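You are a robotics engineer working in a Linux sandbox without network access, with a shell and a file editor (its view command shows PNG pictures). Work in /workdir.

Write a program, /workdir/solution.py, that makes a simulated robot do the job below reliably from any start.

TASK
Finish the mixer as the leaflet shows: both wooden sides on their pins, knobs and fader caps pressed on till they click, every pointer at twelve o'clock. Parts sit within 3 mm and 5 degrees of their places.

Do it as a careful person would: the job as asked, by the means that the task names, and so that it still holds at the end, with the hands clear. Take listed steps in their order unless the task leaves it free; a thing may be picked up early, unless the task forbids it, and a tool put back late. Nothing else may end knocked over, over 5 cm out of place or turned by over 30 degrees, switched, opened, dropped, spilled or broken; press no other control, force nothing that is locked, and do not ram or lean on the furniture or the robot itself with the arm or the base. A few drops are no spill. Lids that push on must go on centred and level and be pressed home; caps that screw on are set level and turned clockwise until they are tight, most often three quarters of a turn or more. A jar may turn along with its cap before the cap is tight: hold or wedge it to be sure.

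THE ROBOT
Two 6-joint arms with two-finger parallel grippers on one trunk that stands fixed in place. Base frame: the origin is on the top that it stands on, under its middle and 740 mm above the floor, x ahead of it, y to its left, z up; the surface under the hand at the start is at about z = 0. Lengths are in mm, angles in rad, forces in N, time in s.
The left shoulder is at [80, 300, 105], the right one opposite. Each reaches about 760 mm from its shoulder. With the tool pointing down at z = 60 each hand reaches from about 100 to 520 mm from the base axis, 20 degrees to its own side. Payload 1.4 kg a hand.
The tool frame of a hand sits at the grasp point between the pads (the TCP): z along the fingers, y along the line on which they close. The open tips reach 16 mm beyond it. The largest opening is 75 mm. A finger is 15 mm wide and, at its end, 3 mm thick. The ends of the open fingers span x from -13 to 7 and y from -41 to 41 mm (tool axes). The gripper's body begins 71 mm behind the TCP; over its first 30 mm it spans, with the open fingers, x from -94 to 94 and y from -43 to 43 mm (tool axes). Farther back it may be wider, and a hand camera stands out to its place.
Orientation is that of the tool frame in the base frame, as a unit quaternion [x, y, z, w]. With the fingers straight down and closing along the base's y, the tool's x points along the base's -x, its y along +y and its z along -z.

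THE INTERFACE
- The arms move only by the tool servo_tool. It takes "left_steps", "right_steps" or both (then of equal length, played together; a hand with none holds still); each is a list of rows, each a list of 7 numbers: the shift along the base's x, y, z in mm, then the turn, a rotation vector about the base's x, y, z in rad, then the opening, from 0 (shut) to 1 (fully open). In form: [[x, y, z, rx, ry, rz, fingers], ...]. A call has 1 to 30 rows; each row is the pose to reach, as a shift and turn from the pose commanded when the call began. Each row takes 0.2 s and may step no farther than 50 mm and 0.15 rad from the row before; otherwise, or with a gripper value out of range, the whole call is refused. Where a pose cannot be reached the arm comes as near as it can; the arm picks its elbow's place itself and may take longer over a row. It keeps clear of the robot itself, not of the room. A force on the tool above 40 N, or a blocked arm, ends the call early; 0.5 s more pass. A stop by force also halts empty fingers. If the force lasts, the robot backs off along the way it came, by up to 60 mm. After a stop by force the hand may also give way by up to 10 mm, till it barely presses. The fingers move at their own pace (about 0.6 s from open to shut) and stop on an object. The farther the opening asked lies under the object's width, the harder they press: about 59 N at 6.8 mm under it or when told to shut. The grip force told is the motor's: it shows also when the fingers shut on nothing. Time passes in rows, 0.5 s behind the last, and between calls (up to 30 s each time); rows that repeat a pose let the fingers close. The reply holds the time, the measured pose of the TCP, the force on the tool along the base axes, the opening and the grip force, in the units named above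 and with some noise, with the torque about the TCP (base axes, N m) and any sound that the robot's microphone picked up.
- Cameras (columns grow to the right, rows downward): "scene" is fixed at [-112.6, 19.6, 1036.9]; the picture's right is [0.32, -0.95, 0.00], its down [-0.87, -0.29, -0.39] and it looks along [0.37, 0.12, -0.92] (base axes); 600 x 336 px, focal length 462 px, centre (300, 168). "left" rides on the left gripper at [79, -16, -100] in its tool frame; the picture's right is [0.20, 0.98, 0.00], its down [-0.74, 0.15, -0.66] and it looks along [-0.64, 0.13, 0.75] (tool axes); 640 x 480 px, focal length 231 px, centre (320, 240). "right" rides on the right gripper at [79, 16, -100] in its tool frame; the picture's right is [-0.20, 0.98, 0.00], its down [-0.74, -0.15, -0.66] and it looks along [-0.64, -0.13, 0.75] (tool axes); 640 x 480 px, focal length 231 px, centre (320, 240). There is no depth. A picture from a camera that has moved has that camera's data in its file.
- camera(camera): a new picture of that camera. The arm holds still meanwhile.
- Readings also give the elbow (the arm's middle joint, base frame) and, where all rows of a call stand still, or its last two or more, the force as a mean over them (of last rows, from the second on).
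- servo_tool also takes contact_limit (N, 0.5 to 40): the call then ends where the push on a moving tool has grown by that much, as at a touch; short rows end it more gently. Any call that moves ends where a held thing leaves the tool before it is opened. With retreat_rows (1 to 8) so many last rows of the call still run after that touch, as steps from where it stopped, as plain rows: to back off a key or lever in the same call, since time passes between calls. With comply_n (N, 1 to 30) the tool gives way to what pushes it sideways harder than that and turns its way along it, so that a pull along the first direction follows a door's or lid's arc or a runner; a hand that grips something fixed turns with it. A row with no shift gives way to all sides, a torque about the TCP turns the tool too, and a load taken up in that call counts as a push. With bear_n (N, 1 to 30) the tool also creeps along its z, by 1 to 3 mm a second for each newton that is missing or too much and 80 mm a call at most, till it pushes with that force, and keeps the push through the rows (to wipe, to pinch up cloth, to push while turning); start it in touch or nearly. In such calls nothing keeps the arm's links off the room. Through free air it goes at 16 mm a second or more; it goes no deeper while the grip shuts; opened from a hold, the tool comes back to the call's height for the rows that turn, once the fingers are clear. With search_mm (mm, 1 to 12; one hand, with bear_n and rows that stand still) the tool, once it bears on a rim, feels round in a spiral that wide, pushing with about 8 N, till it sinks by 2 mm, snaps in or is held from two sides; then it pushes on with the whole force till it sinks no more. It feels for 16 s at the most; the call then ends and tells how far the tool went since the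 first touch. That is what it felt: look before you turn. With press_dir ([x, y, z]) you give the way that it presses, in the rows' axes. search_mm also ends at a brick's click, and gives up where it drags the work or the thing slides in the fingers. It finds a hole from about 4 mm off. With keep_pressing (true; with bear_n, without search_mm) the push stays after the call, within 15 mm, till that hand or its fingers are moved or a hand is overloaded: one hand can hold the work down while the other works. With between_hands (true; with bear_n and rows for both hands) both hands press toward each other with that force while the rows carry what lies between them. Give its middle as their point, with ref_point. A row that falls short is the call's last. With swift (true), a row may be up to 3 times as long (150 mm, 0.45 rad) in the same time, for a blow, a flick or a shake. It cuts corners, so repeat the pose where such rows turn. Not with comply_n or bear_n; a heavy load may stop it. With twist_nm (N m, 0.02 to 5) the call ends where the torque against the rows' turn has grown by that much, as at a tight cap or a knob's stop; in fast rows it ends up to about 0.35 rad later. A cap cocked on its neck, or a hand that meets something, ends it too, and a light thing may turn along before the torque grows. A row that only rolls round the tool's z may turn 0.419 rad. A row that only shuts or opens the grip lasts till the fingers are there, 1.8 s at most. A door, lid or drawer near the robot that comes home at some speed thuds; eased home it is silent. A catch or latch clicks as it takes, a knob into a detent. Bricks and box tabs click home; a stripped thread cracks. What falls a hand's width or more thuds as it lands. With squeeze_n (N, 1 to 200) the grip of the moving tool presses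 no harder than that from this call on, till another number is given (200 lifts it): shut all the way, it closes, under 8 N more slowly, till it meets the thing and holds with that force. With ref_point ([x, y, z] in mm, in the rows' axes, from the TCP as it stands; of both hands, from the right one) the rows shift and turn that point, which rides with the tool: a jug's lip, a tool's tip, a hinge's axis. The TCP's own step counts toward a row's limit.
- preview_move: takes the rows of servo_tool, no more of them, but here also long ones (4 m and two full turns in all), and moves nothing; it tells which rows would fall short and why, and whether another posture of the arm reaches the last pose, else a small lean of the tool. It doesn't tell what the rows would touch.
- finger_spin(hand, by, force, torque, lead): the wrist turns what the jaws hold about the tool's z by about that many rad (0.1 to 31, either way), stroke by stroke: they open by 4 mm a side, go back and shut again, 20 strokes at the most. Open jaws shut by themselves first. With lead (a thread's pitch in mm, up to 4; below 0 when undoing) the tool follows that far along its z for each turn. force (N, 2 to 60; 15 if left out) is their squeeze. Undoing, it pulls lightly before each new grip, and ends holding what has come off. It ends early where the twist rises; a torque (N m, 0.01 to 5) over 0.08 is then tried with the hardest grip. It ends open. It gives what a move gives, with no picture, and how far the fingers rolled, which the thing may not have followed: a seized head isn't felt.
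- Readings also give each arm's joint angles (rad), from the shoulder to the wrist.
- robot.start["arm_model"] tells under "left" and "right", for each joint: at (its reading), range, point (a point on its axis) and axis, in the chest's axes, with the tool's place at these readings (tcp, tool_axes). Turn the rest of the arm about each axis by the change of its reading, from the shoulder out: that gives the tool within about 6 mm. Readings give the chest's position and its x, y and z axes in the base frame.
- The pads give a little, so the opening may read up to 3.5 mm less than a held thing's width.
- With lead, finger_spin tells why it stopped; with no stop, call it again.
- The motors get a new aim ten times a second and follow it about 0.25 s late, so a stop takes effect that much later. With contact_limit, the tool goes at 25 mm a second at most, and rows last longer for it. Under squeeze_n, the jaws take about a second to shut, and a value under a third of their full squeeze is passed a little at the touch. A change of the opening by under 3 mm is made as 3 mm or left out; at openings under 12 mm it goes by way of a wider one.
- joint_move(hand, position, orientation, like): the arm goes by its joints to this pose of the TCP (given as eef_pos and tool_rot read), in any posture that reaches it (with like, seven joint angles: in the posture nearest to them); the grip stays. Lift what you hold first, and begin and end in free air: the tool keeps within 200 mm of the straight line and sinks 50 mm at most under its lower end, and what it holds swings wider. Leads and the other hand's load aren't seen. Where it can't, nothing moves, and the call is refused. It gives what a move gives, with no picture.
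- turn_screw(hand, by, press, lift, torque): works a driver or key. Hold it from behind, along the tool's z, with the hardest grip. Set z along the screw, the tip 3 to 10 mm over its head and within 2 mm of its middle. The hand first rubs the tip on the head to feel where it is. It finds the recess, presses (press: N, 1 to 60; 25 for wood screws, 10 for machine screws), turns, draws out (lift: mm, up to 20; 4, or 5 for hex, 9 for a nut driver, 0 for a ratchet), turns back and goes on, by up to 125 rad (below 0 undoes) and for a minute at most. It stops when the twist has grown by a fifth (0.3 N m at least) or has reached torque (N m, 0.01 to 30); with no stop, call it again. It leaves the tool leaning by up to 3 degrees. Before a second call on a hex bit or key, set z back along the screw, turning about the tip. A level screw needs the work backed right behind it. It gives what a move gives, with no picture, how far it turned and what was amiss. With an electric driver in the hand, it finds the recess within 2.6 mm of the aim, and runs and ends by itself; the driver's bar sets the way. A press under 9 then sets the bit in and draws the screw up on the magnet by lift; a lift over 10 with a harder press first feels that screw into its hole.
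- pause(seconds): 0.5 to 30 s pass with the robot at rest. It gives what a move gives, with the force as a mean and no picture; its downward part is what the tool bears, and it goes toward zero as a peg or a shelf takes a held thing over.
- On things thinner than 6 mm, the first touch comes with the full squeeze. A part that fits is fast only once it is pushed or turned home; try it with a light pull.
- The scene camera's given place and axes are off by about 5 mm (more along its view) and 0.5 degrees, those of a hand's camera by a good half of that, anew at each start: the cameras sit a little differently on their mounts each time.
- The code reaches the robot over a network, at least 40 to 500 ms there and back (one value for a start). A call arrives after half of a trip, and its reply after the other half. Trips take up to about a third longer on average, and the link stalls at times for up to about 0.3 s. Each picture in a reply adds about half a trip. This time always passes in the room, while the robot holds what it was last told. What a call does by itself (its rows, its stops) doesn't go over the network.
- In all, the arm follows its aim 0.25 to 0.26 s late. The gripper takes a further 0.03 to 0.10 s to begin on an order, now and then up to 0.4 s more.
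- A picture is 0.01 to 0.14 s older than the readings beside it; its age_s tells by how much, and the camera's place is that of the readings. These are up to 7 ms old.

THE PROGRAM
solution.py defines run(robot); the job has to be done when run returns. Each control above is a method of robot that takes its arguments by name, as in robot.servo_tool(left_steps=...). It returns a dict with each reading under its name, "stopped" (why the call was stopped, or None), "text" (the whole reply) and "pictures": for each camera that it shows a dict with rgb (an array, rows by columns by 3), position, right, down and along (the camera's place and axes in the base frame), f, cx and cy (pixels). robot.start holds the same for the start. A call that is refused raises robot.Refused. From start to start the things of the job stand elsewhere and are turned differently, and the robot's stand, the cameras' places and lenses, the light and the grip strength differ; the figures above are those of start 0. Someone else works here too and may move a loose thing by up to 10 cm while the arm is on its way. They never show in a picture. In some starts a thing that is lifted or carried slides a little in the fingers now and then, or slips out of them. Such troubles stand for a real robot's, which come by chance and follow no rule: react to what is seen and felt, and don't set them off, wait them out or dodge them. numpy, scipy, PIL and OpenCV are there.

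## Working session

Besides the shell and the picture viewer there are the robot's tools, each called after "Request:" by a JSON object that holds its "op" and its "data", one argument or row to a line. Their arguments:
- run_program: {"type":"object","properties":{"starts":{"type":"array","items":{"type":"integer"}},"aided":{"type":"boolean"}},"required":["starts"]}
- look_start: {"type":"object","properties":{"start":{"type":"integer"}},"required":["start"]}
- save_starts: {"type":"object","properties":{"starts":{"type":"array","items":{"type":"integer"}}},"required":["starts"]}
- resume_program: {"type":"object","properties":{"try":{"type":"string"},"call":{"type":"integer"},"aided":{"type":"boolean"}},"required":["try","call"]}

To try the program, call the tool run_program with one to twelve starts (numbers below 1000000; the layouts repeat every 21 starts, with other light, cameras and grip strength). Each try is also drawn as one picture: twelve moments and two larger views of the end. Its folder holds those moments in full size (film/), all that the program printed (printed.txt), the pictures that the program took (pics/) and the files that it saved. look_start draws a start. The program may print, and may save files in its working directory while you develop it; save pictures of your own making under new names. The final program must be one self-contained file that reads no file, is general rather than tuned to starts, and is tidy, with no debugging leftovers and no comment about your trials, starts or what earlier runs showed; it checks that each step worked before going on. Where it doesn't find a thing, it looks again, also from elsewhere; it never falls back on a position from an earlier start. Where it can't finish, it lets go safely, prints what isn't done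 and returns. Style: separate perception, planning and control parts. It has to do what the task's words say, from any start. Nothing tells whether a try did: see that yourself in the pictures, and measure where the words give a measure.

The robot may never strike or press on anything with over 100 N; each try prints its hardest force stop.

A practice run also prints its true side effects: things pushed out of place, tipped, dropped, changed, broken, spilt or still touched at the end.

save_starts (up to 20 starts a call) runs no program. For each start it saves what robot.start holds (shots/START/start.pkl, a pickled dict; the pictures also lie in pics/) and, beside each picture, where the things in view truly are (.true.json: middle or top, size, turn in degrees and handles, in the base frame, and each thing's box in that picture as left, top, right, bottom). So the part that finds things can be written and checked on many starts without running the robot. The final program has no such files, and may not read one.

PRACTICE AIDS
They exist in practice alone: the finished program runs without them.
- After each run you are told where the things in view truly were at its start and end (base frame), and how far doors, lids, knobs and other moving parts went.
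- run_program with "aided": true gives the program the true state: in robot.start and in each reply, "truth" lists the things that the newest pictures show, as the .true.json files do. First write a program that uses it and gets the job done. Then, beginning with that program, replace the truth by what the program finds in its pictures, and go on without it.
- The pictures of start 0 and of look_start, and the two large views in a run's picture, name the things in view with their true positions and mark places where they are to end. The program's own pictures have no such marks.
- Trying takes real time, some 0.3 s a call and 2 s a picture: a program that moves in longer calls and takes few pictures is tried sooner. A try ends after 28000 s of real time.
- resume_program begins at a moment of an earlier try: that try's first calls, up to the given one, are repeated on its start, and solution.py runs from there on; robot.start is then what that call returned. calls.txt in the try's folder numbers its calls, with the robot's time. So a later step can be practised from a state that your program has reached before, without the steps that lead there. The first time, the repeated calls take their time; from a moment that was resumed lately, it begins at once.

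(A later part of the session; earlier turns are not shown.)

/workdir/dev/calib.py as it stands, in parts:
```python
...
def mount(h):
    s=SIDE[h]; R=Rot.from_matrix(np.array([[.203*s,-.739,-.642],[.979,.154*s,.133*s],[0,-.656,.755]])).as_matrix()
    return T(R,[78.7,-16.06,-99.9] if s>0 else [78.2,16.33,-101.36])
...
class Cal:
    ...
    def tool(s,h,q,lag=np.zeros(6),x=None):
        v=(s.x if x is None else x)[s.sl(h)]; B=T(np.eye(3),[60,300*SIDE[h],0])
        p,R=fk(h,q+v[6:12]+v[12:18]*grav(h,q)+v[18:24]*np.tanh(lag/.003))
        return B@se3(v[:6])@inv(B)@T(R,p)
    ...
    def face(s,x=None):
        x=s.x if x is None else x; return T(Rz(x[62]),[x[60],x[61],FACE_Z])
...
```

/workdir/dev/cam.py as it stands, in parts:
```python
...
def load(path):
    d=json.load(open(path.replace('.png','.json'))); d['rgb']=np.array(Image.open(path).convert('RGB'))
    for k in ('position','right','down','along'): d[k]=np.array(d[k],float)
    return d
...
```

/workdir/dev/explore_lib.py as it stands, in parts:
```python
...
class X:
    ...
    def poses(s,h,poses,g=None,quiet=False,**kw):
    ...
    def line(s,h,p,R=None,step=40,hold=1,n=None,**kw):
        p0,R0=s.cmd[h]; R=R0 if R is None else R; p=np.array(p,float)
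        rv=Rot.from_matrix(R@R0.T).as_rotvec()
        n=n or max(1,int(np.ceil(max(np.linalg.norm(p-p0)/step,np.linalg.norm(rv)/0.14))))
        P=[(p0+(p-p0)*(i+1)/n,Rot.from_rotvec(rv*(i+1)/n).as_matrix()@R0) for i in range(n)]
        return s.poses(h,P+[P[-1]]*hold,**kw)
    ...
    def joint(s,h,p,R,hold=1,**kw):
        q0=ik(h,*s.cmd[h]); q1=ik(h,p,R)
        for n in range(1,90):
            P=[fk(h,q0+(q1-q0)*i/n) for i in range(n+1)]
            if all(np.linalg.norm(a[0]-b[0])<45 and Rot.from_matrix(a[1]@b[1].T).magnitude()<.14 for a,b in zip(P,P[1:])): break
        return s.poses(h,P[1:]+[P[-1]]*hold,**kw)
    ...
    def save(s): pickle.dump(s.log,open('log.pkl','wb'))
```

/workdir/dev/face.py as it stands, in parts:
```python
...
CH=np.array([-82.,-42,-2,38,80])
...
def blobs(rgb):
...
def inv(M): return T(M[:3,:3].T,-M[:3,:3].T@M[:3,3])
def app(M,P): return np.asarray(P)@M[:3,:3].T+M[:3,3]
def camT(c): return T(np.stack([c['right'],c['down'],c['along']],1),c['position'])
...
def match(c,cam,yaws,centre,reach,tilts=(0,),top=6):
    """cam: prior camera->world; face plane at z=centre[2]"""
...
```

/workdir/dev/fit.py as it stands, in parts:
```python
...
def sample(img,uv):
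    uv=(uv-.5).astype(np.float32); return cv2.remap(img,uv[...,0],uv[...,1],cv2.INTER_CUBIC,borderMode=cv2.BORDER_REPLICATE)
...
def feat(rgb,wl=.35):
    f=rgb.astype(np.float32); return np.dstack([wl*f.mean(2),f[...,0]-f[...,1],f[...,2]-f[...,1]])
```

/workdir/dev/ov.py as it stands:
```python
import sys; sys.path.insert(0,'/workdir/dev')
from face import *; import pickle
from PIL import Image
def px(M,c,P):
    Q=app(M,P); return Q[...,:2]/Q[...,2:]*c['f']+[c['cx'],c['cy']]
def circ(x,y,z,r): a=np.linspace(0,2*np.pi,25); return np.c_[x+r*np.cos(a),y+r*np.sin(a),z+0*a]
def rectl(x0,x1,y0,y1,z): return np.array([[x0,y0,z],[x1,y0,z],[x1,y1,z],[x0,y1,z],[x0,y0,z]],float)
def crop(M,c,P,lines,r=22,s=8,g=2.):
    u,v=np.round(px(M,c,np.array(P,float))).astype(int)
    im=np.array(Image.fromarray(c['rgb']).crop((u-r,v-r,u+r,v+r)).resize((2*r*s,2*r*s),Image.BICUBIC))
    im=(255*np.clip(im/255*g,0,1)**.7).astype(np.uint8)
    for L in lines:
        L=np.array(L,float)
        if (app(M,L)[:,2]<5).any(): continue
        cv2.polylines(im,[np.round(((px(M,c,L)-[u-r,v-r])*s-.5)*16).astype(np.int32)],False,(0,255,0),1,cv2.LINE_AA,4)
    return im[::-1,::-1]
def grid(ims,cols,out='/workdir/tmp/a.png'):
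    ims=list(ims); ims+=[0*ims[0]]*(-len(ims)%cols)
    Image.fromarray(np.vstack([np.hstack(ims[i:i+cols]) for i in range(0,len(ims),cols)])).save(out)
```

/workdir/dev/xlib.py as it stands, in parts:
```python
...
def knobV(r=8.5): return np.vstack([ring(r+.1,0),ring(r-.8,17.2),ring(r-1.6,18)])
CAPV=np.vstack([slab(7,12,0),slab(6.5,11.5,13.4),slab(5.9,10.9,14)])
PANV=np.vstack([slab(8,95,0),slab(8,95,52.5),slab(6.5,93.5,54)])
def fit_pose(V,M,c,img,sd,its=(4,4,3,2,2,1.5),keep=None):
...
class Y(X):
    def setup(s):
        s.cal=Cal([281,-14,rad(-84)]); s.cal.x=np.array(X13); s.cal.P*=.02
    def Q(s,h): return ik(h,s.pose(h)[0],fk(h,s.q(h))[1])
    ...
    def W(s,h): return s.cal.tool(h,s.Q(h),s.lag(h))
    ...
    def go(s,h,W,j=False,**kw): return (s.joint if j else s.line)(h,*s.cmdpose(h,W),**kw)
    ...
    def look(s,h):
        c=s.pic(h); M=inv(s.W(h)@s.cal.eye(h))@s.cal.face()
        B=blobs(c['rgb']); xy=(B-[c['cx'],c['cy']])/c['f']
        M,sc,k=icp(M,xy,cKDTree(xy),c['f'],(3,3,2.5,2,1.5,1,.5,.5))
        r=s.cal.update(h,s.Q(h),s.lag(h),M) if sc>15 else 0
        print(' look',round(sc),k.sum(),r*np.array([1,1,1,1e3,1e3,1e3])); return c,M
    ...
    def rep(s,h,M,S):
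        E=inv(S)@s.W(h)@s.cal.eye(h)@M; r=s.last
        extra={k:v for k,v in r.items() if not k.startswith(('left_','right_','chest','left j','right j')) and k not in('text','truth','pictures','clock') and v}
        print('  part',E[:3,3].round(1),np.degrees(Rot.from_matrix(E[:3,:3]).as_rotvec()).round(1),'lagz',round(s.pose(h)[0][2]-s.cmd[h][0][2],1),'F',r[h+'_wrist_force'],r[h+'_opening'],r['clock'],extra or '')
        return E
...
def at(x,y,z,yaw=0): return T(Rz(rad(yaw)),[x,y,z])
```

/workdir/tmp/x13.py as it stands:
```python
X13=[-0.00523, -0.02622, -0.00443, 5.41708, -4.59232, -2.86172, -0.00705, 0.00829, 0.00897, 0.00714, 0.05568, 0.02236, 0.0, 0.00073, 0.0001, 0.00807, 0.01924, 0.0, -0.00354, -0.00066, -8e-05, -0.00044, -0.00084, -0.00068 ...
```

```bash
cd /workdir; cat > tmp/b1.py <<'E'
exec(open('/workdir/dev/xlib.py').read()); import sys
tr,out=pickle.load(open(sys.argv[1]+'/out.pkl','rb')); h='left'
c=out[0][2]; M,sc,_=match(c,camT(c),np.radians(tr['yaw']+np.arange(-6,7,2)),np.array(tr['centre'][:2]+[48.]),40,tilts=(-4,-2,0,2,4),top=30)
F=camT(c)@M; R=[]; prev=out[0][1]
for qt,q,c,f,t in out:
    B=blobs(c['rgb']); xy=(B-[c['cx'],c['cy']])/c['f']
    M,sc,k=icp(inv(camT(c))@F,xy,cKDTree(xy),c['f'],(3,3,2.5,2,1.5,1,.5,.5))
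    E=F@inv(M)@inv(mount(h)); qq=ik(h,E[:3,3],Rot.from_matrix(E[:3,:3]).as_matrix())
    R.append(np.r_[qt-q,q-prev,qq-q]*1000); prev=q
R=np.array(R); R[:,12:]-=R[:,12:].mean(0)
print(R[:,12:].std(0))
for r in R[np.argsort(R[:,0])]: print('lag %5.1f  move %5.1f  err %5.1f'%(r[0],r[6],r[12]),' | J5 lag %5.1f  move %5.1f  err %5.1f'%(r[4],r[10],r[16]),' | J6 lag %5.1f  move %5.1f  err %5.1f'%(r[5],r[11],r[17]))
E
python3 tmp/b1.py runs/010_start13;  python3 tmp/b1.py runs/010_start0 | head -1
```

```text
[2.556 1.503 1.938 2.031 1.44  1.039]
lag  -9.0  move -12.1  err   2.5  | J5 lag   4.3  move  -2.0  err   1.0  | J6 lag  10.2  move   9.1  err  -0.7
lag  -8.9  move  -8.9  err   3.0  | J5 lag   4.8  move  -1.0  err  -0.2  | J6 lag  -2.5  move -37.1  err   1.6
lag  -7.3  move  -3.7  err   1.8  | J5 lag  -2.6  move  -5.0  err   2.0  | J6 lag   7.0  move   2.7  err  -0.0
lag  -6.0  move  -0.4  err   2.1  | J5 lag   0.1  move   0.0  err  -0.7  | J6 lag  -0.2  move  -0.6  err  -0.6
lag  -5.2  move  -6.7  err   3.2  | J5 lag  -0.6  move  -0.0  err  -0.9  | J6 lag  -2.0  move  -4.3  err   1.6
lag  -5.2  move -17.2  err   2.5  | J5 lag   1.9  move   2.0  err  -0.4  | J6 lag   3.9  move  15.2  err  -1.1
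lag  -5.1  move  -6.8  err   2.8  | J5 lag   6.2  move  13.0  err  -2.4  | J6 lag   0.2  move   3.8  err  -0.5
lag  -5.1  move -12.7  err   2.6  | J5 lag  -4.6  move  -8.0  err   1.3  | J6 lag   6.0  move   1.7  err   1.1
lag  -5.1  move  -2.7  err   2.5  | J5 lag  -0.0  move  -2.0  err  -0.9  | J6 lag   5.1  move   2.7  err  -1.0
lag  -4.7  move  -2.7  err   2.0  | J5 lag   8.3  move  21.0  err  -0.4  | J6 lag  -2.8  move   1.7  err  -0.5
lag  -4.6  move   0.7  err   2.0  | J5 lag  10.4  move   3.0  err  -1.0  | J6 lag   2.1  move  -0.7  err   0.4
lag  -4.5  move  -5.7  err   2.4  | J5 lag   1.1  move   3.0  err   0.0  | J6 lag  -6.4  move  -3.3  err   2.4
lag  -4.0  move -13.3  err   1.5  | J5 lag   1.3  move  -2.0  err   0.8  | J6 lag  -1.5  move   1.3  err  -0.7
lag  -3.9  move   3.7  err  -1.0  | J5 lag  -4.6  move  -5.0  err   2.8  | J6 lag  -1.3  move   1.3  err   0.2
lag  -3.8  move  -2.5  err   2.3  | J5 lag   6.9  move   2.0  err  -1.3  | J6 lag   5.3  move   3.5  err  -1.5
lag  -3.7  move  -6.2  err   1.7  | J5 lag  -3.8  move  -7.0  err   0.9  | J6 lag  -6.8  move  -0.8  err  -0.8
lag  -3.6  move -21.4  err   2.2  | J5 lag  -9.3  move  -4.0  err   1.1  | J6 lag   3.8  move   2.4  err  -0.2
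lag  -3.5  move  -0.5  err   2.0  | J5 lag  -7.7  move -19.0  err   2.0  | J6 lag  -0.9  move  -2.5  err   1.2
lag  -3.4  move   0.3  err   2.3  | J5 lag -11.3  move -11.0  err   1.9  | J6 lag   4.8  move   6.7  err  -0.7
lag  -2.8  move  -3.0  err   2.3  | J5 lag  -5.0  move   0.0  err   1.5  | J6 lag  -4.0  move  -1.0  err  -0.1
lag  -2.7  move  -3.1  err   1.0  | J5 lag  -4.8  move  -3.0  err   1.0  | J6 lag   5.7  move   9.1  err  -0.7
lag  -2.4  move   1.1  err   0.1  | J5 lag   4.4  move   1.0  err  -0.1  | J6 lag  -6.8  move  -4.1  err   0.4
lag  -2.2  move  -1.7  err   1.3  | J5 lag  -6.5  move  -9.0  err   1.9  | J6 lag  -3.6  move -23.3  err   1.6
lag  -1.7  move   2.5  err  -0.1  | J5 lag  -4.4  move   0.0  err   1.2  | J6 lag  -5.9  move   1.5  err  -0.2
lag  -1.6  move  -4.9  err   2.2  | J5 lag   3.3  move   0.0  err  -1.2  | J6 lag  -6.2  move  -1.1  err  -1.1
lag  -1.6  move   0.0  err   2.9  | J5 lag   4.1  move   0.0  err  -2.9  | J6 lag   7.1  move   0.0  err  -1.3
lag  -0.5  move  -2.5  err   2.9  | J5 lag  -2.3  move  -0.0  err  -0.8  | J6 lag   7.7  move   0.5  err  -0.6
lag  -0.3  move  -1.1  err   2.7  | J5 lag  -3.1  move  -2.0  err  -0.4  | J6 lag   1.7  move   1.1  err   0.1
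lag   0.1  move   1.1  err  -1.3  | J5 lag  -2.6  move  -0.0  err   1.5  | J6 lag   1.5  move  -1.1  err   0.9
lag   0.5  move  -1.4  err  -1.5  | J5 lag   7.5  move  17.0  err  -1.2  | J6 lag   5.9  move  13.4  err   0.5
lag   0.6  move  -2.9  err  -0.5  | J5 lag  -8.4  move  -4.0  err   1.2  | J6 lag   3.5  move   6.9  err  -2.4
lag   0.6  move   2.5  err  -3.2  | J5 lag   4.9  move   5.0  err  -1.7  | J6 lag   6.8  move   3.5  err  -0.8
lag   1.3  move  -0.8  err  -2.6  | J5 lag   4.2  move   5.0  err  -1.1  | J6 lag  -7.0  move  -5.2  err   1.8
lag   1.5  move   3.7  err  -2.5  | J5 lag  -8.3  move   2.0  err   0.5  | J6 lag   3.7  move   4.3  err  -2.6
lag   1.6  move   4.9  err  -2.2  | J5 lag   7.6  move  19.0  err  -2.3  | J6 lag  -3.0  move -11.9  err   1.0
lag   1.7  move   1.9  err  -3.0  | J5 lag  -1.2  move   1.0  err   0.3  | J6 lag  -6.3  move   0.1  err   0.7
lag   2.0  move   0.9  err  -3.2  | J5 lag  -8.5  move  -6.0  err   1.5  | J6 lag  -1.2  move  -2.9  err  -0.1
lag   2.3  move   7.0  err  -4.0  | J5 lag   7.6  move   9.0  err  -2.1  | J6 lag  -2.7  move  -4.0  err   0.7
lag   2.8  move  -2.4  err  -1.3  | J5 lag  -5.6  move  -9.0  err   1.9  | J6 lag  -0.4  move  -0.6  err  -0.6
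lag   3.1  move   4.2  err  -4.7  | J5 lag  -4.1  move -23.0  err   3.3  | J6 lag   1.7  move  -1.2  err   1.4
lag   3.2  move   9.5  err  -3.1  | J5 lag   0.5  move   2.0  err  -1.5  | J6 lag  -2.4  move  -1.5  err   0.2
lag   3.2  move  -4.1  err   1.4  | J5 lag   6.1  move   4.0  err  -1.8  | J6 lag   1.6  move  -1.9  err   1.7
lag   3.5  move   1.9  err   0.5  | J5 lag  -1.1  move   2.0  err  -0.7  | J6 lag  -5.3  move  -4.9  err  -0.2
lag   3.8  move   0.1  err  -3.1  | J5 lag  -4.9  move  -1.0  err   0.8  | J6 lag   3.3  move   9.9  err  -0.7
lag   4.4  move   5.7  err  -2.8  | J5 lag   5.8  move   2.0  err  -1.4  | J6 lag   1.4  move   2.3  err  -0.1
lag   5.1  move  25.6  err  -3.7  | J5 lag   1.4  move   4.0  err  -1.9  | J6 lag   9.4  move  28.4  err   0.3
lag   5.1  move  12.7  err  -3.7  | J5 lag   9.0  move  24.0  err  -1.0  | J6 lag   0.8  move  -9.7  err   0.8
lag   5.7  move  12.7  err  -3.1  | J5 lag  -0.5  move   0.0  err   0.1  | J6 lag   3.8  move   9.3  err   0.1
lag   6.5  move  21.0  err  -3.5  | J5 lag  -3.0  move  -0.0  err   0.4  | J6 lag  -6.1  move -21.0  err  -0.4
lag   8.5  move  21.3  err  -4.4  | J5 lag   2.3  move   2.0  err  -0.8  | J6 lag   1.9  move  -0.3  err  -0.5
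[2.338 1.317 1.826 1.553 1.467 1.07 ]
```

```bash
cd /workdir; ls dev runs; cat solution.py | head -20
```

```text
dev:
ba.py
ba2.py
cal1.py
cal2.py
calib.py
cam.py
e2.py
e3.py
e4.py
explore_lib.py
face.py
fit.py
kin0.py
meas.py
mont.py
ov.py
poses6.py
t_cal.py
xlib.py

runs:
003_start5
004_start0
005_start13
006_start13
007_start0
007_start13
008_start13
009_start13
010_start0
010_start13
exec(open('/workdir/dev/xlib.py').read())
def run(robot):
    x=Y(robot); x.setup(); h='left'; rng=np.random.default_rng(1); out=[]
    tr=[t for t in robot.start['truth'] if t['name']=='mixer'][0]
    def qs(L,**kw): return x.poses(h,[fk(h,q) for q in L],quiet=True,**kw)
    try:
        x.joint(h,np.array([tr['centre'][0]+20,tr['centre'][1]+50,120.]),tool(-20,0)); q0=ik(h,*x.cmd[h])
        for k in range(50):
            qt=q0+rng.normal(size=6)*.007*(1 if k%10<7 else 2.5)
            qc=ik(h,*x.cmd[h]); qs([(qc+qt)/2,qt,qt]); c=x.pic(h)
            out.append((qt,x.Q(h),c,x.last[h+'_wrist_force'],x.last[h+'_torque']))
    finally: pickle.dump((tr,out),open('out.pkl','wb'))
```

```bash
cd /workdir; cat > solution.py <<'E'
exec(open('/workdir/dev/xlib.py').read())
def run(robot):
    x=Y(robot); x.setup(); rng=np.random.default_rng(1); out=[]
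    tr=[t for t in robot.start['truth'] if t['name']=='mixer'][0]; h='left' if tr['centre'][1]>-50 else 'right'
    def qs(L,**kw): return x.poses(h,[fk(h,q) for q in L],quiet=True,**kw)
    d=np.array([7,13,-11,8,9,8])*.001
    try:
        p0=np.array([tr['centre'][0]+20,tr['centre'][1]+50*SIDE[h],105.]); R0=tool(-20*SIDE[h],0)
        x.joint(h,p0+[0,0,20],R0)
        for k in range(9):
          for s in 'ABCDEFGH':
            x.line(h,p0+[0,0,20]+rng.normal(size=3)*[6,6,0],R0@Rot.from_rotvec(rng.normal(size=3)*.015).as_matrix(),quiet=True,hold=0)
            p=p0+rng.normal(size=3)*2; qt=ik(h,p,R0); P=lambda z:ik(h,p+[0,0,z],R0)
            down=[P(15),P(10),P(5),qt]
            alt=lambda A,rep=1:[qt+(-1)**i*a*d for i,a in enumerate(A) for _ in range(rep)]
            L={'A':down,'B':down+alt(np.linspace(2,.6,12)),'C':down+alt(np.linspace(3,.5,12)),'D':down+alt(np.linspace(2.5,.3,20)),
               'E':[P(15)]+[P(15-1.5*i)+(-1)**i*2.2*d for i in range(10)]+alt(np.linspace(2,.5,4)),
               'F':down+[ik(h,p+r*np.array([np.cos(i*np.pi/2),np.sin(i*np.pi/2),0]),R0) for i,r in enumerate(np.linspace(7,1,16))],
               'G':down+alt(np.linspace(1.8,.4,8),2),'H':down+alt(np.linspace(2.5,.5,6))}[s]
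            qs(L+[qt]); out.append((s,qt,x.Q(h),x.pic(h)))
    finally: pickle.dump((tr,h,out),open('out.pkl','wb'))
E
cat > tmp/b2.py <<'E'
exec(open('/workdir/dev/xlib.py').read()); import sys
for run in sys.argv[1:]:
    tr,h,out=pickle.load(open(run+'/out.pkl','rb'))
    c=out[0][3]; M,sc,_=match(c,camT(c),np.radians(tr['yaw']+np.arange(-6,7,2)),np.array(tr['centre'][:2]+[48.]),40,tilts=(-4,-2,0,2,4),top=30)
    F=camT(c)@M; R={}
    for s,qt,q,c in out:
        B=blobs(c['rgb']); xy=(B-[c['cx'],c['cy']])/c['f']
        M,sc,k=icp(inv(camT(c))@F,xy,cKDTree(xy),c['f'],(3,3,2.5,2,1.5,1,.5,.5))
        E=F@inv(M)@inv(mount(h)); p=fk(h,qt)[0]; A=Rz(-qt[0])
        R.setdefault(s,[]).append(np.r_[A@(E[:3,3]-p),A@(fk(h,q)[0]-p),A@(E[:3,3]-fk(h,q)[0])])
    print(run,h,qt.round(2))
    for s,v in R.items(): v=np.array(v); print(s,'true sd',v[:,:3].std(0).round(2),'read mean',v[:,3:6].mean(0).round(2),'sd',v[:,3:6].std(0).round(2),'true-read',v[:,6:].mean(0).round(2),v[:,6:].std(0).round(2))
E
```

```text
(no output)
```

Request:
{"op": "run_program", "data": {
  "starts": [13,0,7],
  "aided": true
}}

```text
start 13: the program ran to its end; ended at 349 s after 217 calls; force stops 0; side effects: none; picture: runs/011_start13/film.png
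truly, at the start (base frame, mm): mixer middle [281.0, -14.0, 31.0], turned -84.0 degrees; walnut side panel middle [326.0, 150.0, 27.0], turned -88.0 degrees; walnut side panel middle [296.0, -181.0, 27.0], turned -88.0 degrees; red mixer knob middle [198.0, 171.0, 9.0], turned -165.0 degrees; red mixer knob middle [296.0, -292.0, 9.0], turned -104.0 degrees; red mixer knob middle [402.0, 292.0, 9.0], turned -167.0 degrees; red mixer knob middle [88.0, -105.0, 9.0], turned 160.0 degrees; blue mixer knob middle [195.0, 225.0, 9.0], turned 72.0 degrees; blue mixer knob middle [377.0, -222.0, 9.0], turned -49.0 degrees; blue mixer knob middle [245.0, -312.0, 9.0], turned 23.0 degrees; blue mixer knob middle [461.0, 218.0, 9.0], turned -176.0 degrees; yellow mixer knob middle [298.0, -243.0, 9.0], turned -48.0 degrees; white fader cap middle [237.0, 240.0, 7.0], turned 162.0 degrees; white fader cap middle [386.0, -353.0, 7.0], turned 158.0 degrees; white fader cap middle [398.0, 211.0, 7.0], turned 37.0 degrees; white fader cap middle [341.0, -294.0, 7.0], turned -23.0 degrees
truly, at the end (base frame, mm): mixer middle [281.0, -14.0, 31.0], turned -84.0 degrees; walnut side panel middle [326.0, 150.0, 27.0], turned -88.0 degrees; walnut side panel middle [296.0, -181.0, 27.0], turned -88.0 degrees; red mixer knob middle [198.0, 171.0, 9.0], turned -165.0 degrees; red mixer knob middle [296.0, -292.0, 9.0], turned -104.0 degrees; red mixer knob middle [402.0, 292.0, 9.0], turned -167.0 degrees; red mixer knob middle [88.0, -105.0, 9.0], turned 160.0 degrees; blue mixer knob middle [195.0, 225.0, 9.0], turned 72.0 degrees; blue mixer knob middle [377.0, -222.0, 9.0], turned -49.0 degrees; blue mixer knob middle [245.0, -312.0, 9.0], turned 23.0 degrees; blue mixer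 knob middle [461.0, 218.0, 9.0], turned -176.0 degrees; yellow mixer knob middle [298.0, -243.0, 9.0], turned -48.0 degrees; white fader cap middle [237.0, 240.0, 7.0], turned 162.0 degrees; white fader cap middle [386.0, -353.0, 7.0], turned 158.0 degrees; white fader cap middle [398.0, 211.0, 7.0], turned 37.0 degrees; white fader cap middle [341.0, -294.0, 7.0], turned -23.0 degrees
l at [302.7  35.5 126.6] lag [ 1.7 -0.5  1.6] dq [ 7. -2. -5. -2. -9. -8.] F [-2.6, 3.2, -2.7] op 75.0  2.2

start 0: the program ran to its end; ended at 346 s after 217 calls; force stops 0; side effects: none; picture: runs/011_start0/film.png
truly, at the start (base frame, mm): mixer middle [351.0, 87.0, 31.0], turned -89.0 degrees; walnut side panel middle [294.0, 243.0, 27.0], turned -90.0 degrees; walnut side panel middle [197.0, -29.0, 27.0], turned -175.0 degrees; red mixer knob middle [276.0, 321.0, 9.0], turned 143.0 degrees; red mixer knob middle [265.0, -239.0, 9.0], turned 38.0 degrees; red mixer knob middle [419.0, 375.0, 9.0], turned 169.0 degrees; red mixer knob middle [124.0, -181.0, 9.0], turned 9.0 degrees; blue mixer knob middle [339.0, 361.0, 9.0], turned -157.0 degrees; blue mixer knob middle [462.0, -94.0, 9.0], turned -134.0 degrees; blue mixer knob middle [332.0, -238.0, 9.0], turned 19.0 degrees; blue mixer knob middle [371.0, 314.0, 9.0], turned 164.0 degrees; yellow mixer knob middle [276.0, -102.0, 9.0], turned -39.0 degrees; white fader cap middle [185.0, 433.0, 7.0], turned 145.0 degrees; white fader cap middle [392.0, -222.0, 7.0], turned 157.0 degrees; white fader cap middle [167.0, 240.0, 7.0], turned -101.0 degrees; white fader cap middle [403.0, -101.0, 7.0], turned 80.0 degrees
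truly, at the end (base frame, mm): mixer middle [351.0, 87.0, 31.0], turned -89.0 degrees; walnut side panel middle [294.0, 243.0, 27.0], turned -90.0 degrees; walnut side panel middle [197.0, -29.0, 27.0], turned -175.0 degrees; red mixer knob middle [265.0, -239.0, 9.0], turned 38.0 degrees; red mixer knob middle [419.0, 375.0, 9.0], turned 169.0 degrees; red mixer knob middle [124.0, -181.0, 9.0], turned 9.0 degrees; blue mixer knob middle [339.0, 361.0, 9.0], turned -157.0 degrees; blue mixer knob middle [462.0, -94.0, 9.0], turned -134.0 degrees; blue mixer knob middle [332.0, -238.0, 9.0], turned 19.0 degrees; blue mixer knob middle [371.0, 314.0, 9.0], turned 164.0 degrees; yellow mixer knob middle [276.0, -102.0, 9.0], turned -39.0 degrees; white fader cap middle [185.0, 433.0, 7.0], turned 145.0 degrees; white fader cap middle [392.0, -222.0, 7.0], turned 157.0 degrees; white fader cap middle [167.0, 240.0, 7.0], turned -101.0 degrees; white fader cap middle [403.0, -101.0, 7.0], turned 80.0 degrees; green fader cap middle [468.0, 273.0, 7.0], turned -122.0 degrees
l at [369.9 137.5 126.6] lag [-1.1  0.5  1.6] dq [  2. -11.   8.  -4.  -7.  -7.] F [-4.0, 1.4, -1.7] op 75.0  1.6

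start 7: the program ran to its end; ended at 400 s after 217 calls; force stops 0; side effects: none; picture: runs/011_start7/film.png
truly, at the start (base frame, mm): mixer middle [276.0, -11.0, 31.0], turned -93.0 degrees; walnut side panel middle [450.0, 153.0, 27.0], turned -10.0 degrees; walnut side panel middle [382.0, -182.0, 27.0], turned -94.0 degrees; red mixer knob middle [126.0, 68.0, 9.0], turned -160.0 degrees; red mixer knob middle [283.0, -279.0, 9.0], turned -142.0 degrees; red mixer knob middle [419.0, 284.0, 9.0], turned -162.0 degrees; red mixer knob middle [193.0, -185.0, 9.0], turned 30.0 degrees; blue mixer knob middle [284.0, 320.0, 9.0], turned 124.0 degrees; blue mixer knob middle [340.0, -270.0, 9.0], turned 141.0 degrees; blue mixer knob middle [299.0, -355.0, 9.0], turned -144.0 degrees; blue mixer knob middle [395.0, 189.0, 9.0], turned -86.0 degrees; yellow mixer knob middle [245.0, -235.0, 9.0], turned -10.0 degrees; white fader cap middle [178.0, 233.0, 7.0], turned -22.0 degrees; white fader cap middle [367.0, -326.0, 7.0], turned 150.0 degrees; white fader cap middle [305.0, 148.0, 7.0], turned 58.0 degrees; white fader cap middle [443.0, -241.0, 7.0], turned -49.0 degrees
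truly, at the end (base frame, mm): mixer middle [276.0, -11.0, 31.0], turned -93.0 degrees; walnut side panel middle [450.0, 153.0, 27.0], turned -10.0 degrees; walnut side panel middle [382.0, -182.0, 27.0], turned -94.0 degrees; red mixer knob middle [126.0, 68.0, 9.0], turned -160.0 degrees; red mixer knob middle [283.0, -279.0, 9.0], turned -142.0 degrees; red mixer knob middle [419.0, 284.0, 9.0], turned -162.0 degrees; red mixer knob middle [193.0, -185.0, 9.0], turned 30.0 degrees; blue mixer knob middle [284.0, 320.0, 9.0], turned 124.0 degrees; blue mixer knob middle [340.0, -270.0, 9.0], turned 141.0 degrees; blue mixer knob middle [299.0, -355.0, 9.0], turned -144.0 degrees; blue mixer knob middle [395.0, 189.0, 9.0], turned -86.0 degrees; yellow mixer knob middle [245.0, -235.0, 9.0], turned -10.0 degrees; white fader cap middle [367.0, -326.0, 7.0], turned 150.0 degrees; white fader cap middle [305.0, 148.0, 7.0], turned 58.0 degrees; white fader cap middle [443.0, -241.0, 7.0], turned -49.0 degrees; green fader cap middle [271.0, 232.0, 7.0], turned 125.0 degrees
l at [293.5  35.6 127.6] lag [-2.5 -3.4  2.6] dq [-8. -5. -3. -0. -7.  4.] F [-3.1, 2.0, -1.7] op 75.0  2.3
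```

```bash
cd /workdir; python3 tmp/b2.py runs/011_start*
```

```text
runs/011_start0 left [-0.48  0.48  1.32  1.34  0.    0.13]
A true sd [0.35 1.99 3.16] read mean [-0.1   0.61  1.87] sd [0.34 1.34 2.93] true-read [ 0.07 -0.5   0.35] [0.11 0.75 0.26]
B true sd [0.55 0.38 0.55] read mean [-0.71  0.18 -1.18] sd [0.54 0.27 0.46] true-read [ 0.05 -0.76  0.22] [0.19 0.47 0.15]
C true sd [0.31 0.26 0.29] read mean [-0.73  0.09 -1.06] sd [0.34 0.47 0.29] true-read [-0.03 -1.01  0.25] [0.15 0.3  0.1 ]
D true sd [0.31 0.24 0.38] read mean [-0.76  0.1  -0.96] sd [0.29 0.37 0.35] true-read [ 0.09 -0.59  0.18] [0.11 0.32 0.11]
E true sd [0.42 0.4  0.65] read mean [-0.16  0.22 -0.46] sd [0.46 0.52 0.62] true-read [ 0.03 -0.93  0.31] [0.13 0.38 0.14]
F true sd [0.31 0.7  0.53] read mean [-0.49  0.12 -0.85] sd [0.35 0.62 0.5 ] true-read [ 0.04 -1.08  0.2 ] [0.16 0.4  0.16]
G true sd [0.74 0.43 0.66] read mean [-0.36 -0.05 -0.73] sd [0.68 0.59 0.69] true-read [-0.03 -1.1   0.28] [0.17 0.48 0.12]
H true sd [0.52 0.48 0.49] read mean [-0.89  0.15 -1.33] sd [0.53 0.52 0.57] true-read [-0.11 -0.69  0.17] [0.16 0.32 0.17]
runs/011_start13 left [-0.79  0.49  1.3   1.35  0.    0.44]
A true sd [0.5  2.52 3.09] read mean [0.5  0.49 1.72] sd [0.57 1.58 2.96] true-read [-0.22 -0.4   0.47] [0.14 0.98 0.16]
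B true sd [0.66 0.35 0.61] read mean [-0.42 -0.04 -1.46] sd [0.6  0.4  0.59] true-read [ 0.16 -0.85  0.3 ] [0.2  0.43 0.11]
C true sd [0.35 0.68 0.65] read mean [-0.35 -0.19 -1.3 ] sd [0.4  0.79 0.56] true-read [ 0.06 -0.92  0.43] [0.17 0.34 0.23]
D true sd [0.68 0.64 0.53] read mean [-0.55  0.26 -1.07] sd [0.65 0.6  0.51] true-read [ 0.12 -0.97  0.28] [0.14 0.21 0.15]
E true sd [0.88 0.74 0.59] read mean [-0.01  0.45 -0.06] sd [0.93 0.58 0.55] true-read [ 0.09 -1.11  0.34] [0.11 0.5  0.15]
F true sd [0.62 0.79 0.76] read mean [-0.04  0.19 -0.26] sd [0.64 0.81 0.67] true-read [ 0.02 -1.08  0.23] [0.19 0.34 0.23]
G true sd [0.54 0.57 1.08] read mean [-0.44  0.23 -0.92] sd [0.59 0.53 0.88] true-read [ 0.1  -1.26  0.38] [0.22 0.52 0.22]
H true sd [0.64 0.4  0.71] read mean [-0.28  0.01 -1.55] sd [0.68 0.52 0.68] true-read [ 0.1  -1.1   0.28] [0.17 0.43 0.15]
runs/011_start7 left [-0.79  0.47  1.33  1.34  0.    0.45]
A true sd [0.84 2.11 3.51] read mean [-0.2  0.5  1.3] sd [0.8  1.31 3.3 ] true-read [-0.49  1.36  0.44] [0.32 0.89 0.23]
B true sd [0.47 0.74 0.68] read mean [-0.3  0.3 -1.8] sd [0.45 0.67 0.67] true-read [-0.02  1.21  0.21] [0.3  0.54 0.1 ]
C true sd [0.49 0.44 0.73] read mean [-0.59 -0.05 -1.42] sd [0.69 0.55 0.72] true-read [0.21 1.15 0.24] [0.33 0.54 0.15]
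D true sd [0.28 0.79 0.95] read mean [-0.66  0.32 -1.21] sd [0.45 0.74 0.9 ] true-read [0.08 1.26 0.33] [0.21 0.57 0.09]
E true sd [0.72 0.75 1.07] read mean [-0.15  0.24 -0.23] sd [0.78 0.62 1.01] true-read [-0.13  1.36  0.38] [0.39 0.45 0.12]
F true sd [0.84 0.75 1.09] read mean [-0.73  0.   -0.69] sd [0.91 0.51 1.  ] true-read [-0.17  1.19  0.3 ] [0.17 0.32 0.17]
G true sd [0.8  0.72 0.67] read mean [-0.7   0.19 -0.96] sd [0.99 0.63 0.6 ] true-read [0.13 1.21 0.3 ] [0.34 0.5  0.22]
H true sd [0.69 1.03 0.81] read mean [-0.24  0.47 -1.34] sd [0.75 0.89 0.9 ] true-read [0.06 1.35 0.41] [0.31 0.63 0.12]
```

```bash
cd /workdir; cat > tmp/l1.py <<'E'
exec(open('/workdir/dev/ov.py').read())
D=pickle.load(open('/workdir/tmp/p6.pkl','rb')); tr,D5=pickle.load(open('/workdir/tmp/cal_005_start13.pkl','rb'))
V=[(d['M'],d['c'],d['h'][0]) for d in D5 if d['h']=='left']+[(v[0],v[1],k[4]) for k,v in D.items() if k[4]=='l']
ims=[]; L=[]
for M,c,h in V:
    for X in CH:
        Q=app(M,[X,-40,4]); uv=px(M,c,np.array([X,-40,4.]))
        if 60<uv[0]<580 and 50<uv[1]<170 and Q[2]>0: L.append((np.linalg.norm(Q),X,M,c))
L.sort(key=lambda l:l[0]); print(len(L))
for d,X,M,c in L[:18]:
    print(round(d),X,inv(M)[:3,3].round())
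    ims.append(crop(M,c,[X,-42,4],[],r=52,s=3,g=1.8))
grid(ims,6)
E
python3 tmp/l1.py
```

```text
41
128 -82.0 [-123.   25.  106.]
137 -82.0 [-116. -125.  106.]
137 -2.0 [-85. -76. 107.]
141 -2.0 [ 21. -39. 144.]
145 -42.0 [-123.   25.  106.]
148 -82.0 [-113.  -71.  145.]
149 38.0 [  43. -115.  133.]
152 -42.0 [-116. -125.  106.]
152 -82.0 [-105.  -52.  154.]
152 -82.0 [-104.  -53.  154.]
153 -42.0 [ 21. -39. 144.]
154 -82.0 [-103.  -53.  156.]
154 80.0 [  43. -115.  133.]
155 -82.0 [-102.  -52.  157.]
156 -2.0 [  43. -115.  133.]
158 -42.0 [-101.  -20.  149.]
163 -82.0 [-78. -70. 164.]
163 -42.0 [-105.  -52.  154.]
```

View /workdir/tmp/a.png

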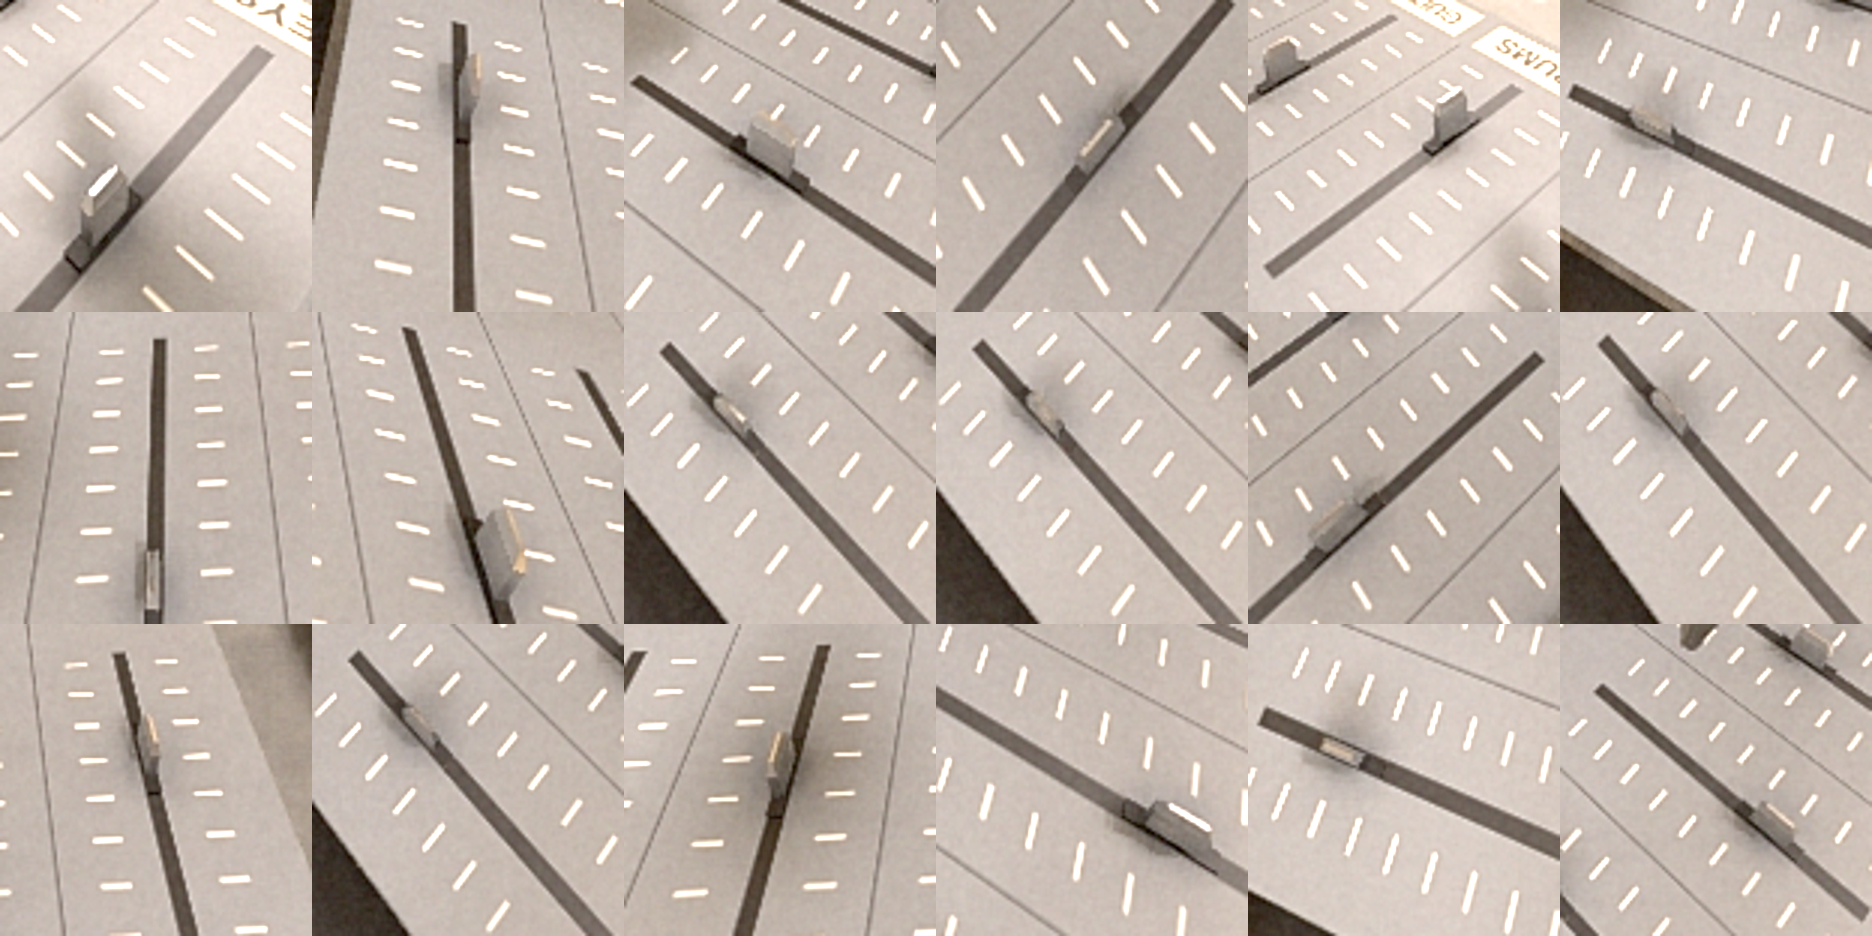

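```bash
cd /workdir; cat > tmp/l2.py <<'E'
exec(open('/workdir/dev/ov.py').read()); exec(open('/workdir/dev/fit.py').read())
D=pickle.load(open('/workdir/tmp/p6.pkl','rb')); tr,D5=pickle.load(open('/workdir/tmp/cal_005_start13.pkl','rb'))
V=[(d['M'],d['c'],d['h'][0]) for d in D5]+[(v[0],v[1],k[4]) for k,v in D.items()]
ims=[]; L=[]
for M,c,h in V:
    for X in CH:
        Q=app(M,[X,-40,4]); uv=px(M,c,np.array([X,-40,4.])); C=inv(M)[:3,3]
        if 60<uv[0]<580 and 30<uv[1]<185 and Q[2]>0 and abs(C[0]-X)>35: L.append((np.linalg.norm(Q)+(h=='r')*25,X,M,c))
L.sort(key=lambda l:l[0]); print(len(L)); L=L[:20]; L.sort(key=lambda l:l[1])
for d,X,M,c in L:
    C=inv(M)[:3,3]; print(round(d),X,C.round())
    Yg,Zg=np.meshgrid(np.arange(-80,-5,.125),np.arange(16,-4,-.125))
    im=sample(c['rgb'],px(M,c,np.dstack([0*Yg+X+np.sign(C[0]-X),Yg,Zg])))
    im=(255*np.clip(im/255*2,0,1)**.8).astype(np.uint8)
    for z in (0,5,10): im[int((16-z)*8),::4]=[0,255,0]
    for y in range(-80,-5,10): im[::4,int((y+80)*8)]=[0,255,0]
    im[0]=0; ims.append(im)
grid(ims,3)
E
python3 tmp/l2.py
```

```text
84
128 -82.0 [-123.   25.  106.]
164 -82.0 [-161.   22.  133.]
117 -42.0 [-85. -76. 107.]
145 -42.0 [-123.   25.  106.]
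152 -42.0 [-116. -125.  106.]
153 -42.0 [ 21. -39. 144.]
158 -42.0 [-101.  -20.  149.]
161 -42.0 [-113.  -71.  145.]
163 -42.0 [-105.  -52.  154.]
163 -42.0 [-104.  -53.  154.]
164 -42.0 [-103.  -53.  156.]
165 -42.0 [-102.  -52.  157.]
167 -42.0 [-78. -70. 164.]
137 -2.0 [-85. -76. 107.]
150 -2.0 [ 57. -84. 106.]
156 -2.0 [  43. -115.  133.]
167 -2.0 [  67. -106.  109.]
164 38.0 [-85. -76. 107.]
154 80.0 [  43. -115.  133.]
156 80.0 [ 15. -80. 111.]
```

View /workdir/tmp/a.png

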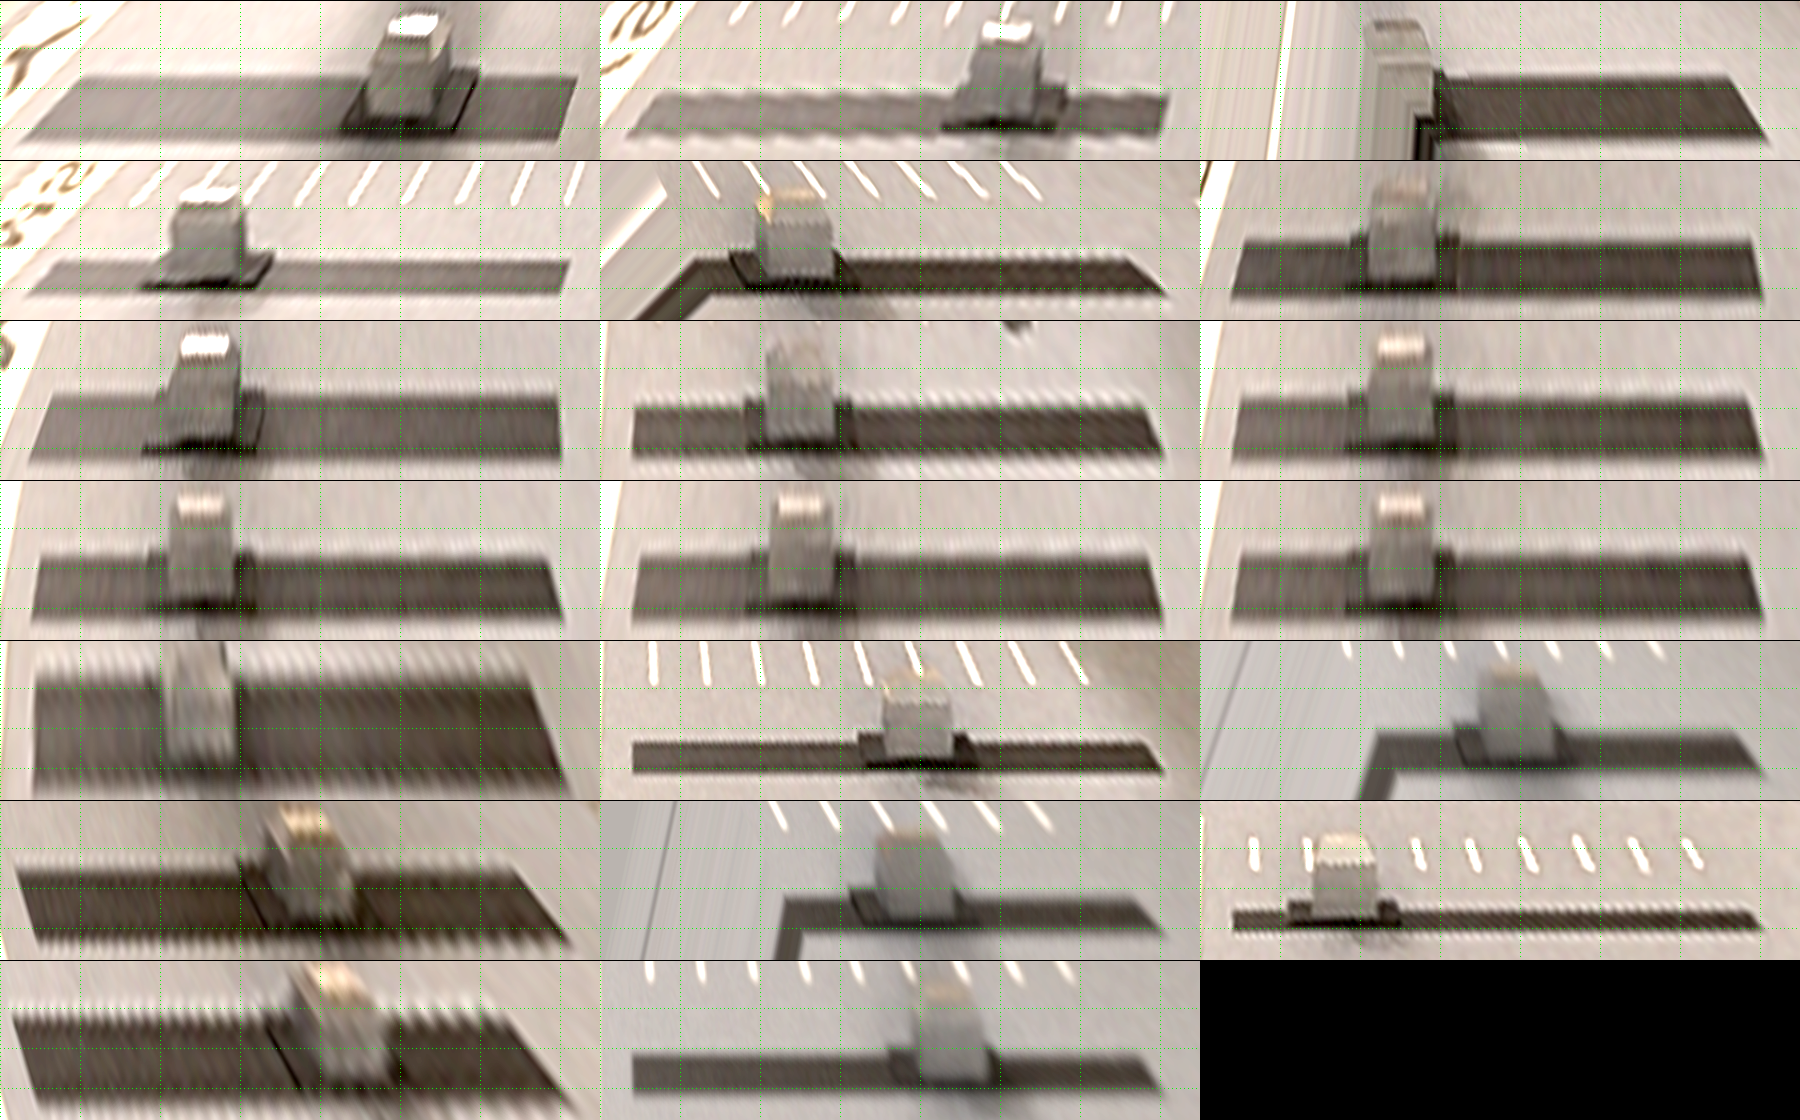

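```bash
cd /workdir; cat >> dev/xlib.py <<'E'
DB=np.array([7,13,-11,8,9,8])*.001
def shake(s,h,dps,amps,g=None):
    p,R=s.cmd[h]; L=[fk(h,ik(h,p+np.array(dp),R)+(-1)**i*a*DB) for i,(dp,a) in enumerate(zip(dps,amps))]
    return s.poses(h,L+[(p+np.array(dps[-1]),R)],quiet=True,g=g)
Y.shake=shake
def settle(s,h,dp=(0,0,0)): return s.shake(h,[dp]*12,np.linspace(3,.5,12))
Y.settle=settle
Y.lag=lambda s,h: np.zeros(6)
def over(s,h,M,S,z,j=True):
    G=lambda z:S@T(np.eye(3),[0,0,z])@inv(s.cal.eye(h)@M)
    if j: s.go(h,G(z+25),True,quiet=True)
    s.go(h,G(z),step=12,quiet=True,hold=0); s.settle(h); c,F=s.look(h); s.rep(h,M,S)
    E=inv(inv(s.cal.face())@S)@inv(F)@M; print('  seen',E[:3,3].round(1),np.degrees(Rot.from_matrix(E[:3,:3]).as_rotvec()).round(1)); return E
Y.over=over
def pick(s,h,V,P,grip,wl=.35,op=.5):
    up=lambda z:T(np.eye(3),[0,0,z]); G=P@grip
    s.go(h,up(130-G[2,3])@G,True,g=op,quiet=True); s.go(h,up(22)@G,quiet=True,hold=0); s.settle(h)
    c=s.pic(h); C=s.W(h)@s.cal.eye(h); M,x,r=fit_pose(V,inv(C)@P,c,feat(c['rgb'],wl),[1e-4,1e-4,.02,3,3,1e-2]); P=C@M; print(' table',x,r)
    G=P@grip; s.go(h,G,step=10,quiet=True,hold=0); s.settle(h); M0=inv(s.W(h)@s.cal.eye(h))@P; print(' before',(s.cal.eye(h)@M0)[:3,3])
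    s.rel(h,[0,0,0],g=0,hold=2); M0=inv(s.W(h)@s.cal.eye(h))@P
    s.go(h,up(130-G[2,3])@G,quiet=True)
    c=s.pic(h); M,x,r=fit_pose(V,M0,c,feat(c['rgb'],wl),[.003,.003,.02,2,2,1e-2]); print(' held',x,r,'in tool',(s.cal.eye(h)@M)[:3,3])
    return M
Y.pick=pick
E
cat > solution.py <<'E'
exec(open('/workdir/dev/xlib.py').read())
def run(robot):
    x=Y(robot); x.setup(); h='left'
    def trials(M,S,tip,offs,hover=6,depth=4,amp=1.3):
        for off in offs:
            print('off',off); E=x.over(h,M,S,tip+hover,j=False)
            d=S[:3,:3]@(np.r_[off,0]-E[:3,3]*[1,1,0]); Z=E[2,3]-tip+depth
            n=int(Z/1.0); x.shake(h,[d+[0,0,-Z*(i+1)/n] for i in range(n)]+[d+[0,0,-Z]]*3,[2.2,1.8]+[amp]*(n-2)+[1.2,.9,.6]); E=x.rep(h,M,S)
            if off is not offs[-1]: x.rel(h,[0,0,Z+6],quiet=True,step=6)
    def press(M,S,n=16):
        for i in range(n):
            r=x.rel(h,[0,0,-3],quiet=True); E=x.rep(h,M,S)
            if r['stopped'] or r[h+'_wrist_force'][2]>22 or r.get('heard'): break
        x.pic(h); x.go(h,x.W(h)); x.rep(h,M,S); x.rel(h,[0,0,0],g=.4,hold=2); x.rel(h,[0,0,40],step=15); x.settle(h); x.look(h)
    try:
        x.go(h,T(tool(-30,5),[340,120,125]),True); x.settle(h); x.look(h)
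        M=x.pick(h,PANV,at(326,150,0,-88),T(tool(90),[0,-15,54-8+16]))
        S=x.cal.face()@at(-114,0,0)
        x.over(h,M,S,7); trials(M,S,-20,[(0,0),(-1,1.5),(-.5,0)],hover=26,depth=3)
        press(M,S)
        M=x.pick(h,CAPV,at(398,211,0,37),T(tool(-90),[0,0,19]),wl=1)
        S=x.cal.face()@at(-42,-55,0,180)
        x.over(h,M,S,18); trials(M,S,11,[(0,0),(1,0),(-1,0),(0,1.5),(0,-1.5),(2,0),(0,3),(0,0)])
        press(M,S)
        M=x.pick(h,knobV(),at(402,292,0,-167),T(tool(90),[0,0,19]))
        S=x.cal.face()@at(-82,68,0,12)
        x.over(h,M,S,18); trials(M,S,13,[(0,0),(1,0),(-1,0),(0,1),(0,-1),(2,0),(-2,0),(0,2),(0,-2),(0,0)])
        press(M,S)
    finally: x.save()
E
```

```text
(no output)
```

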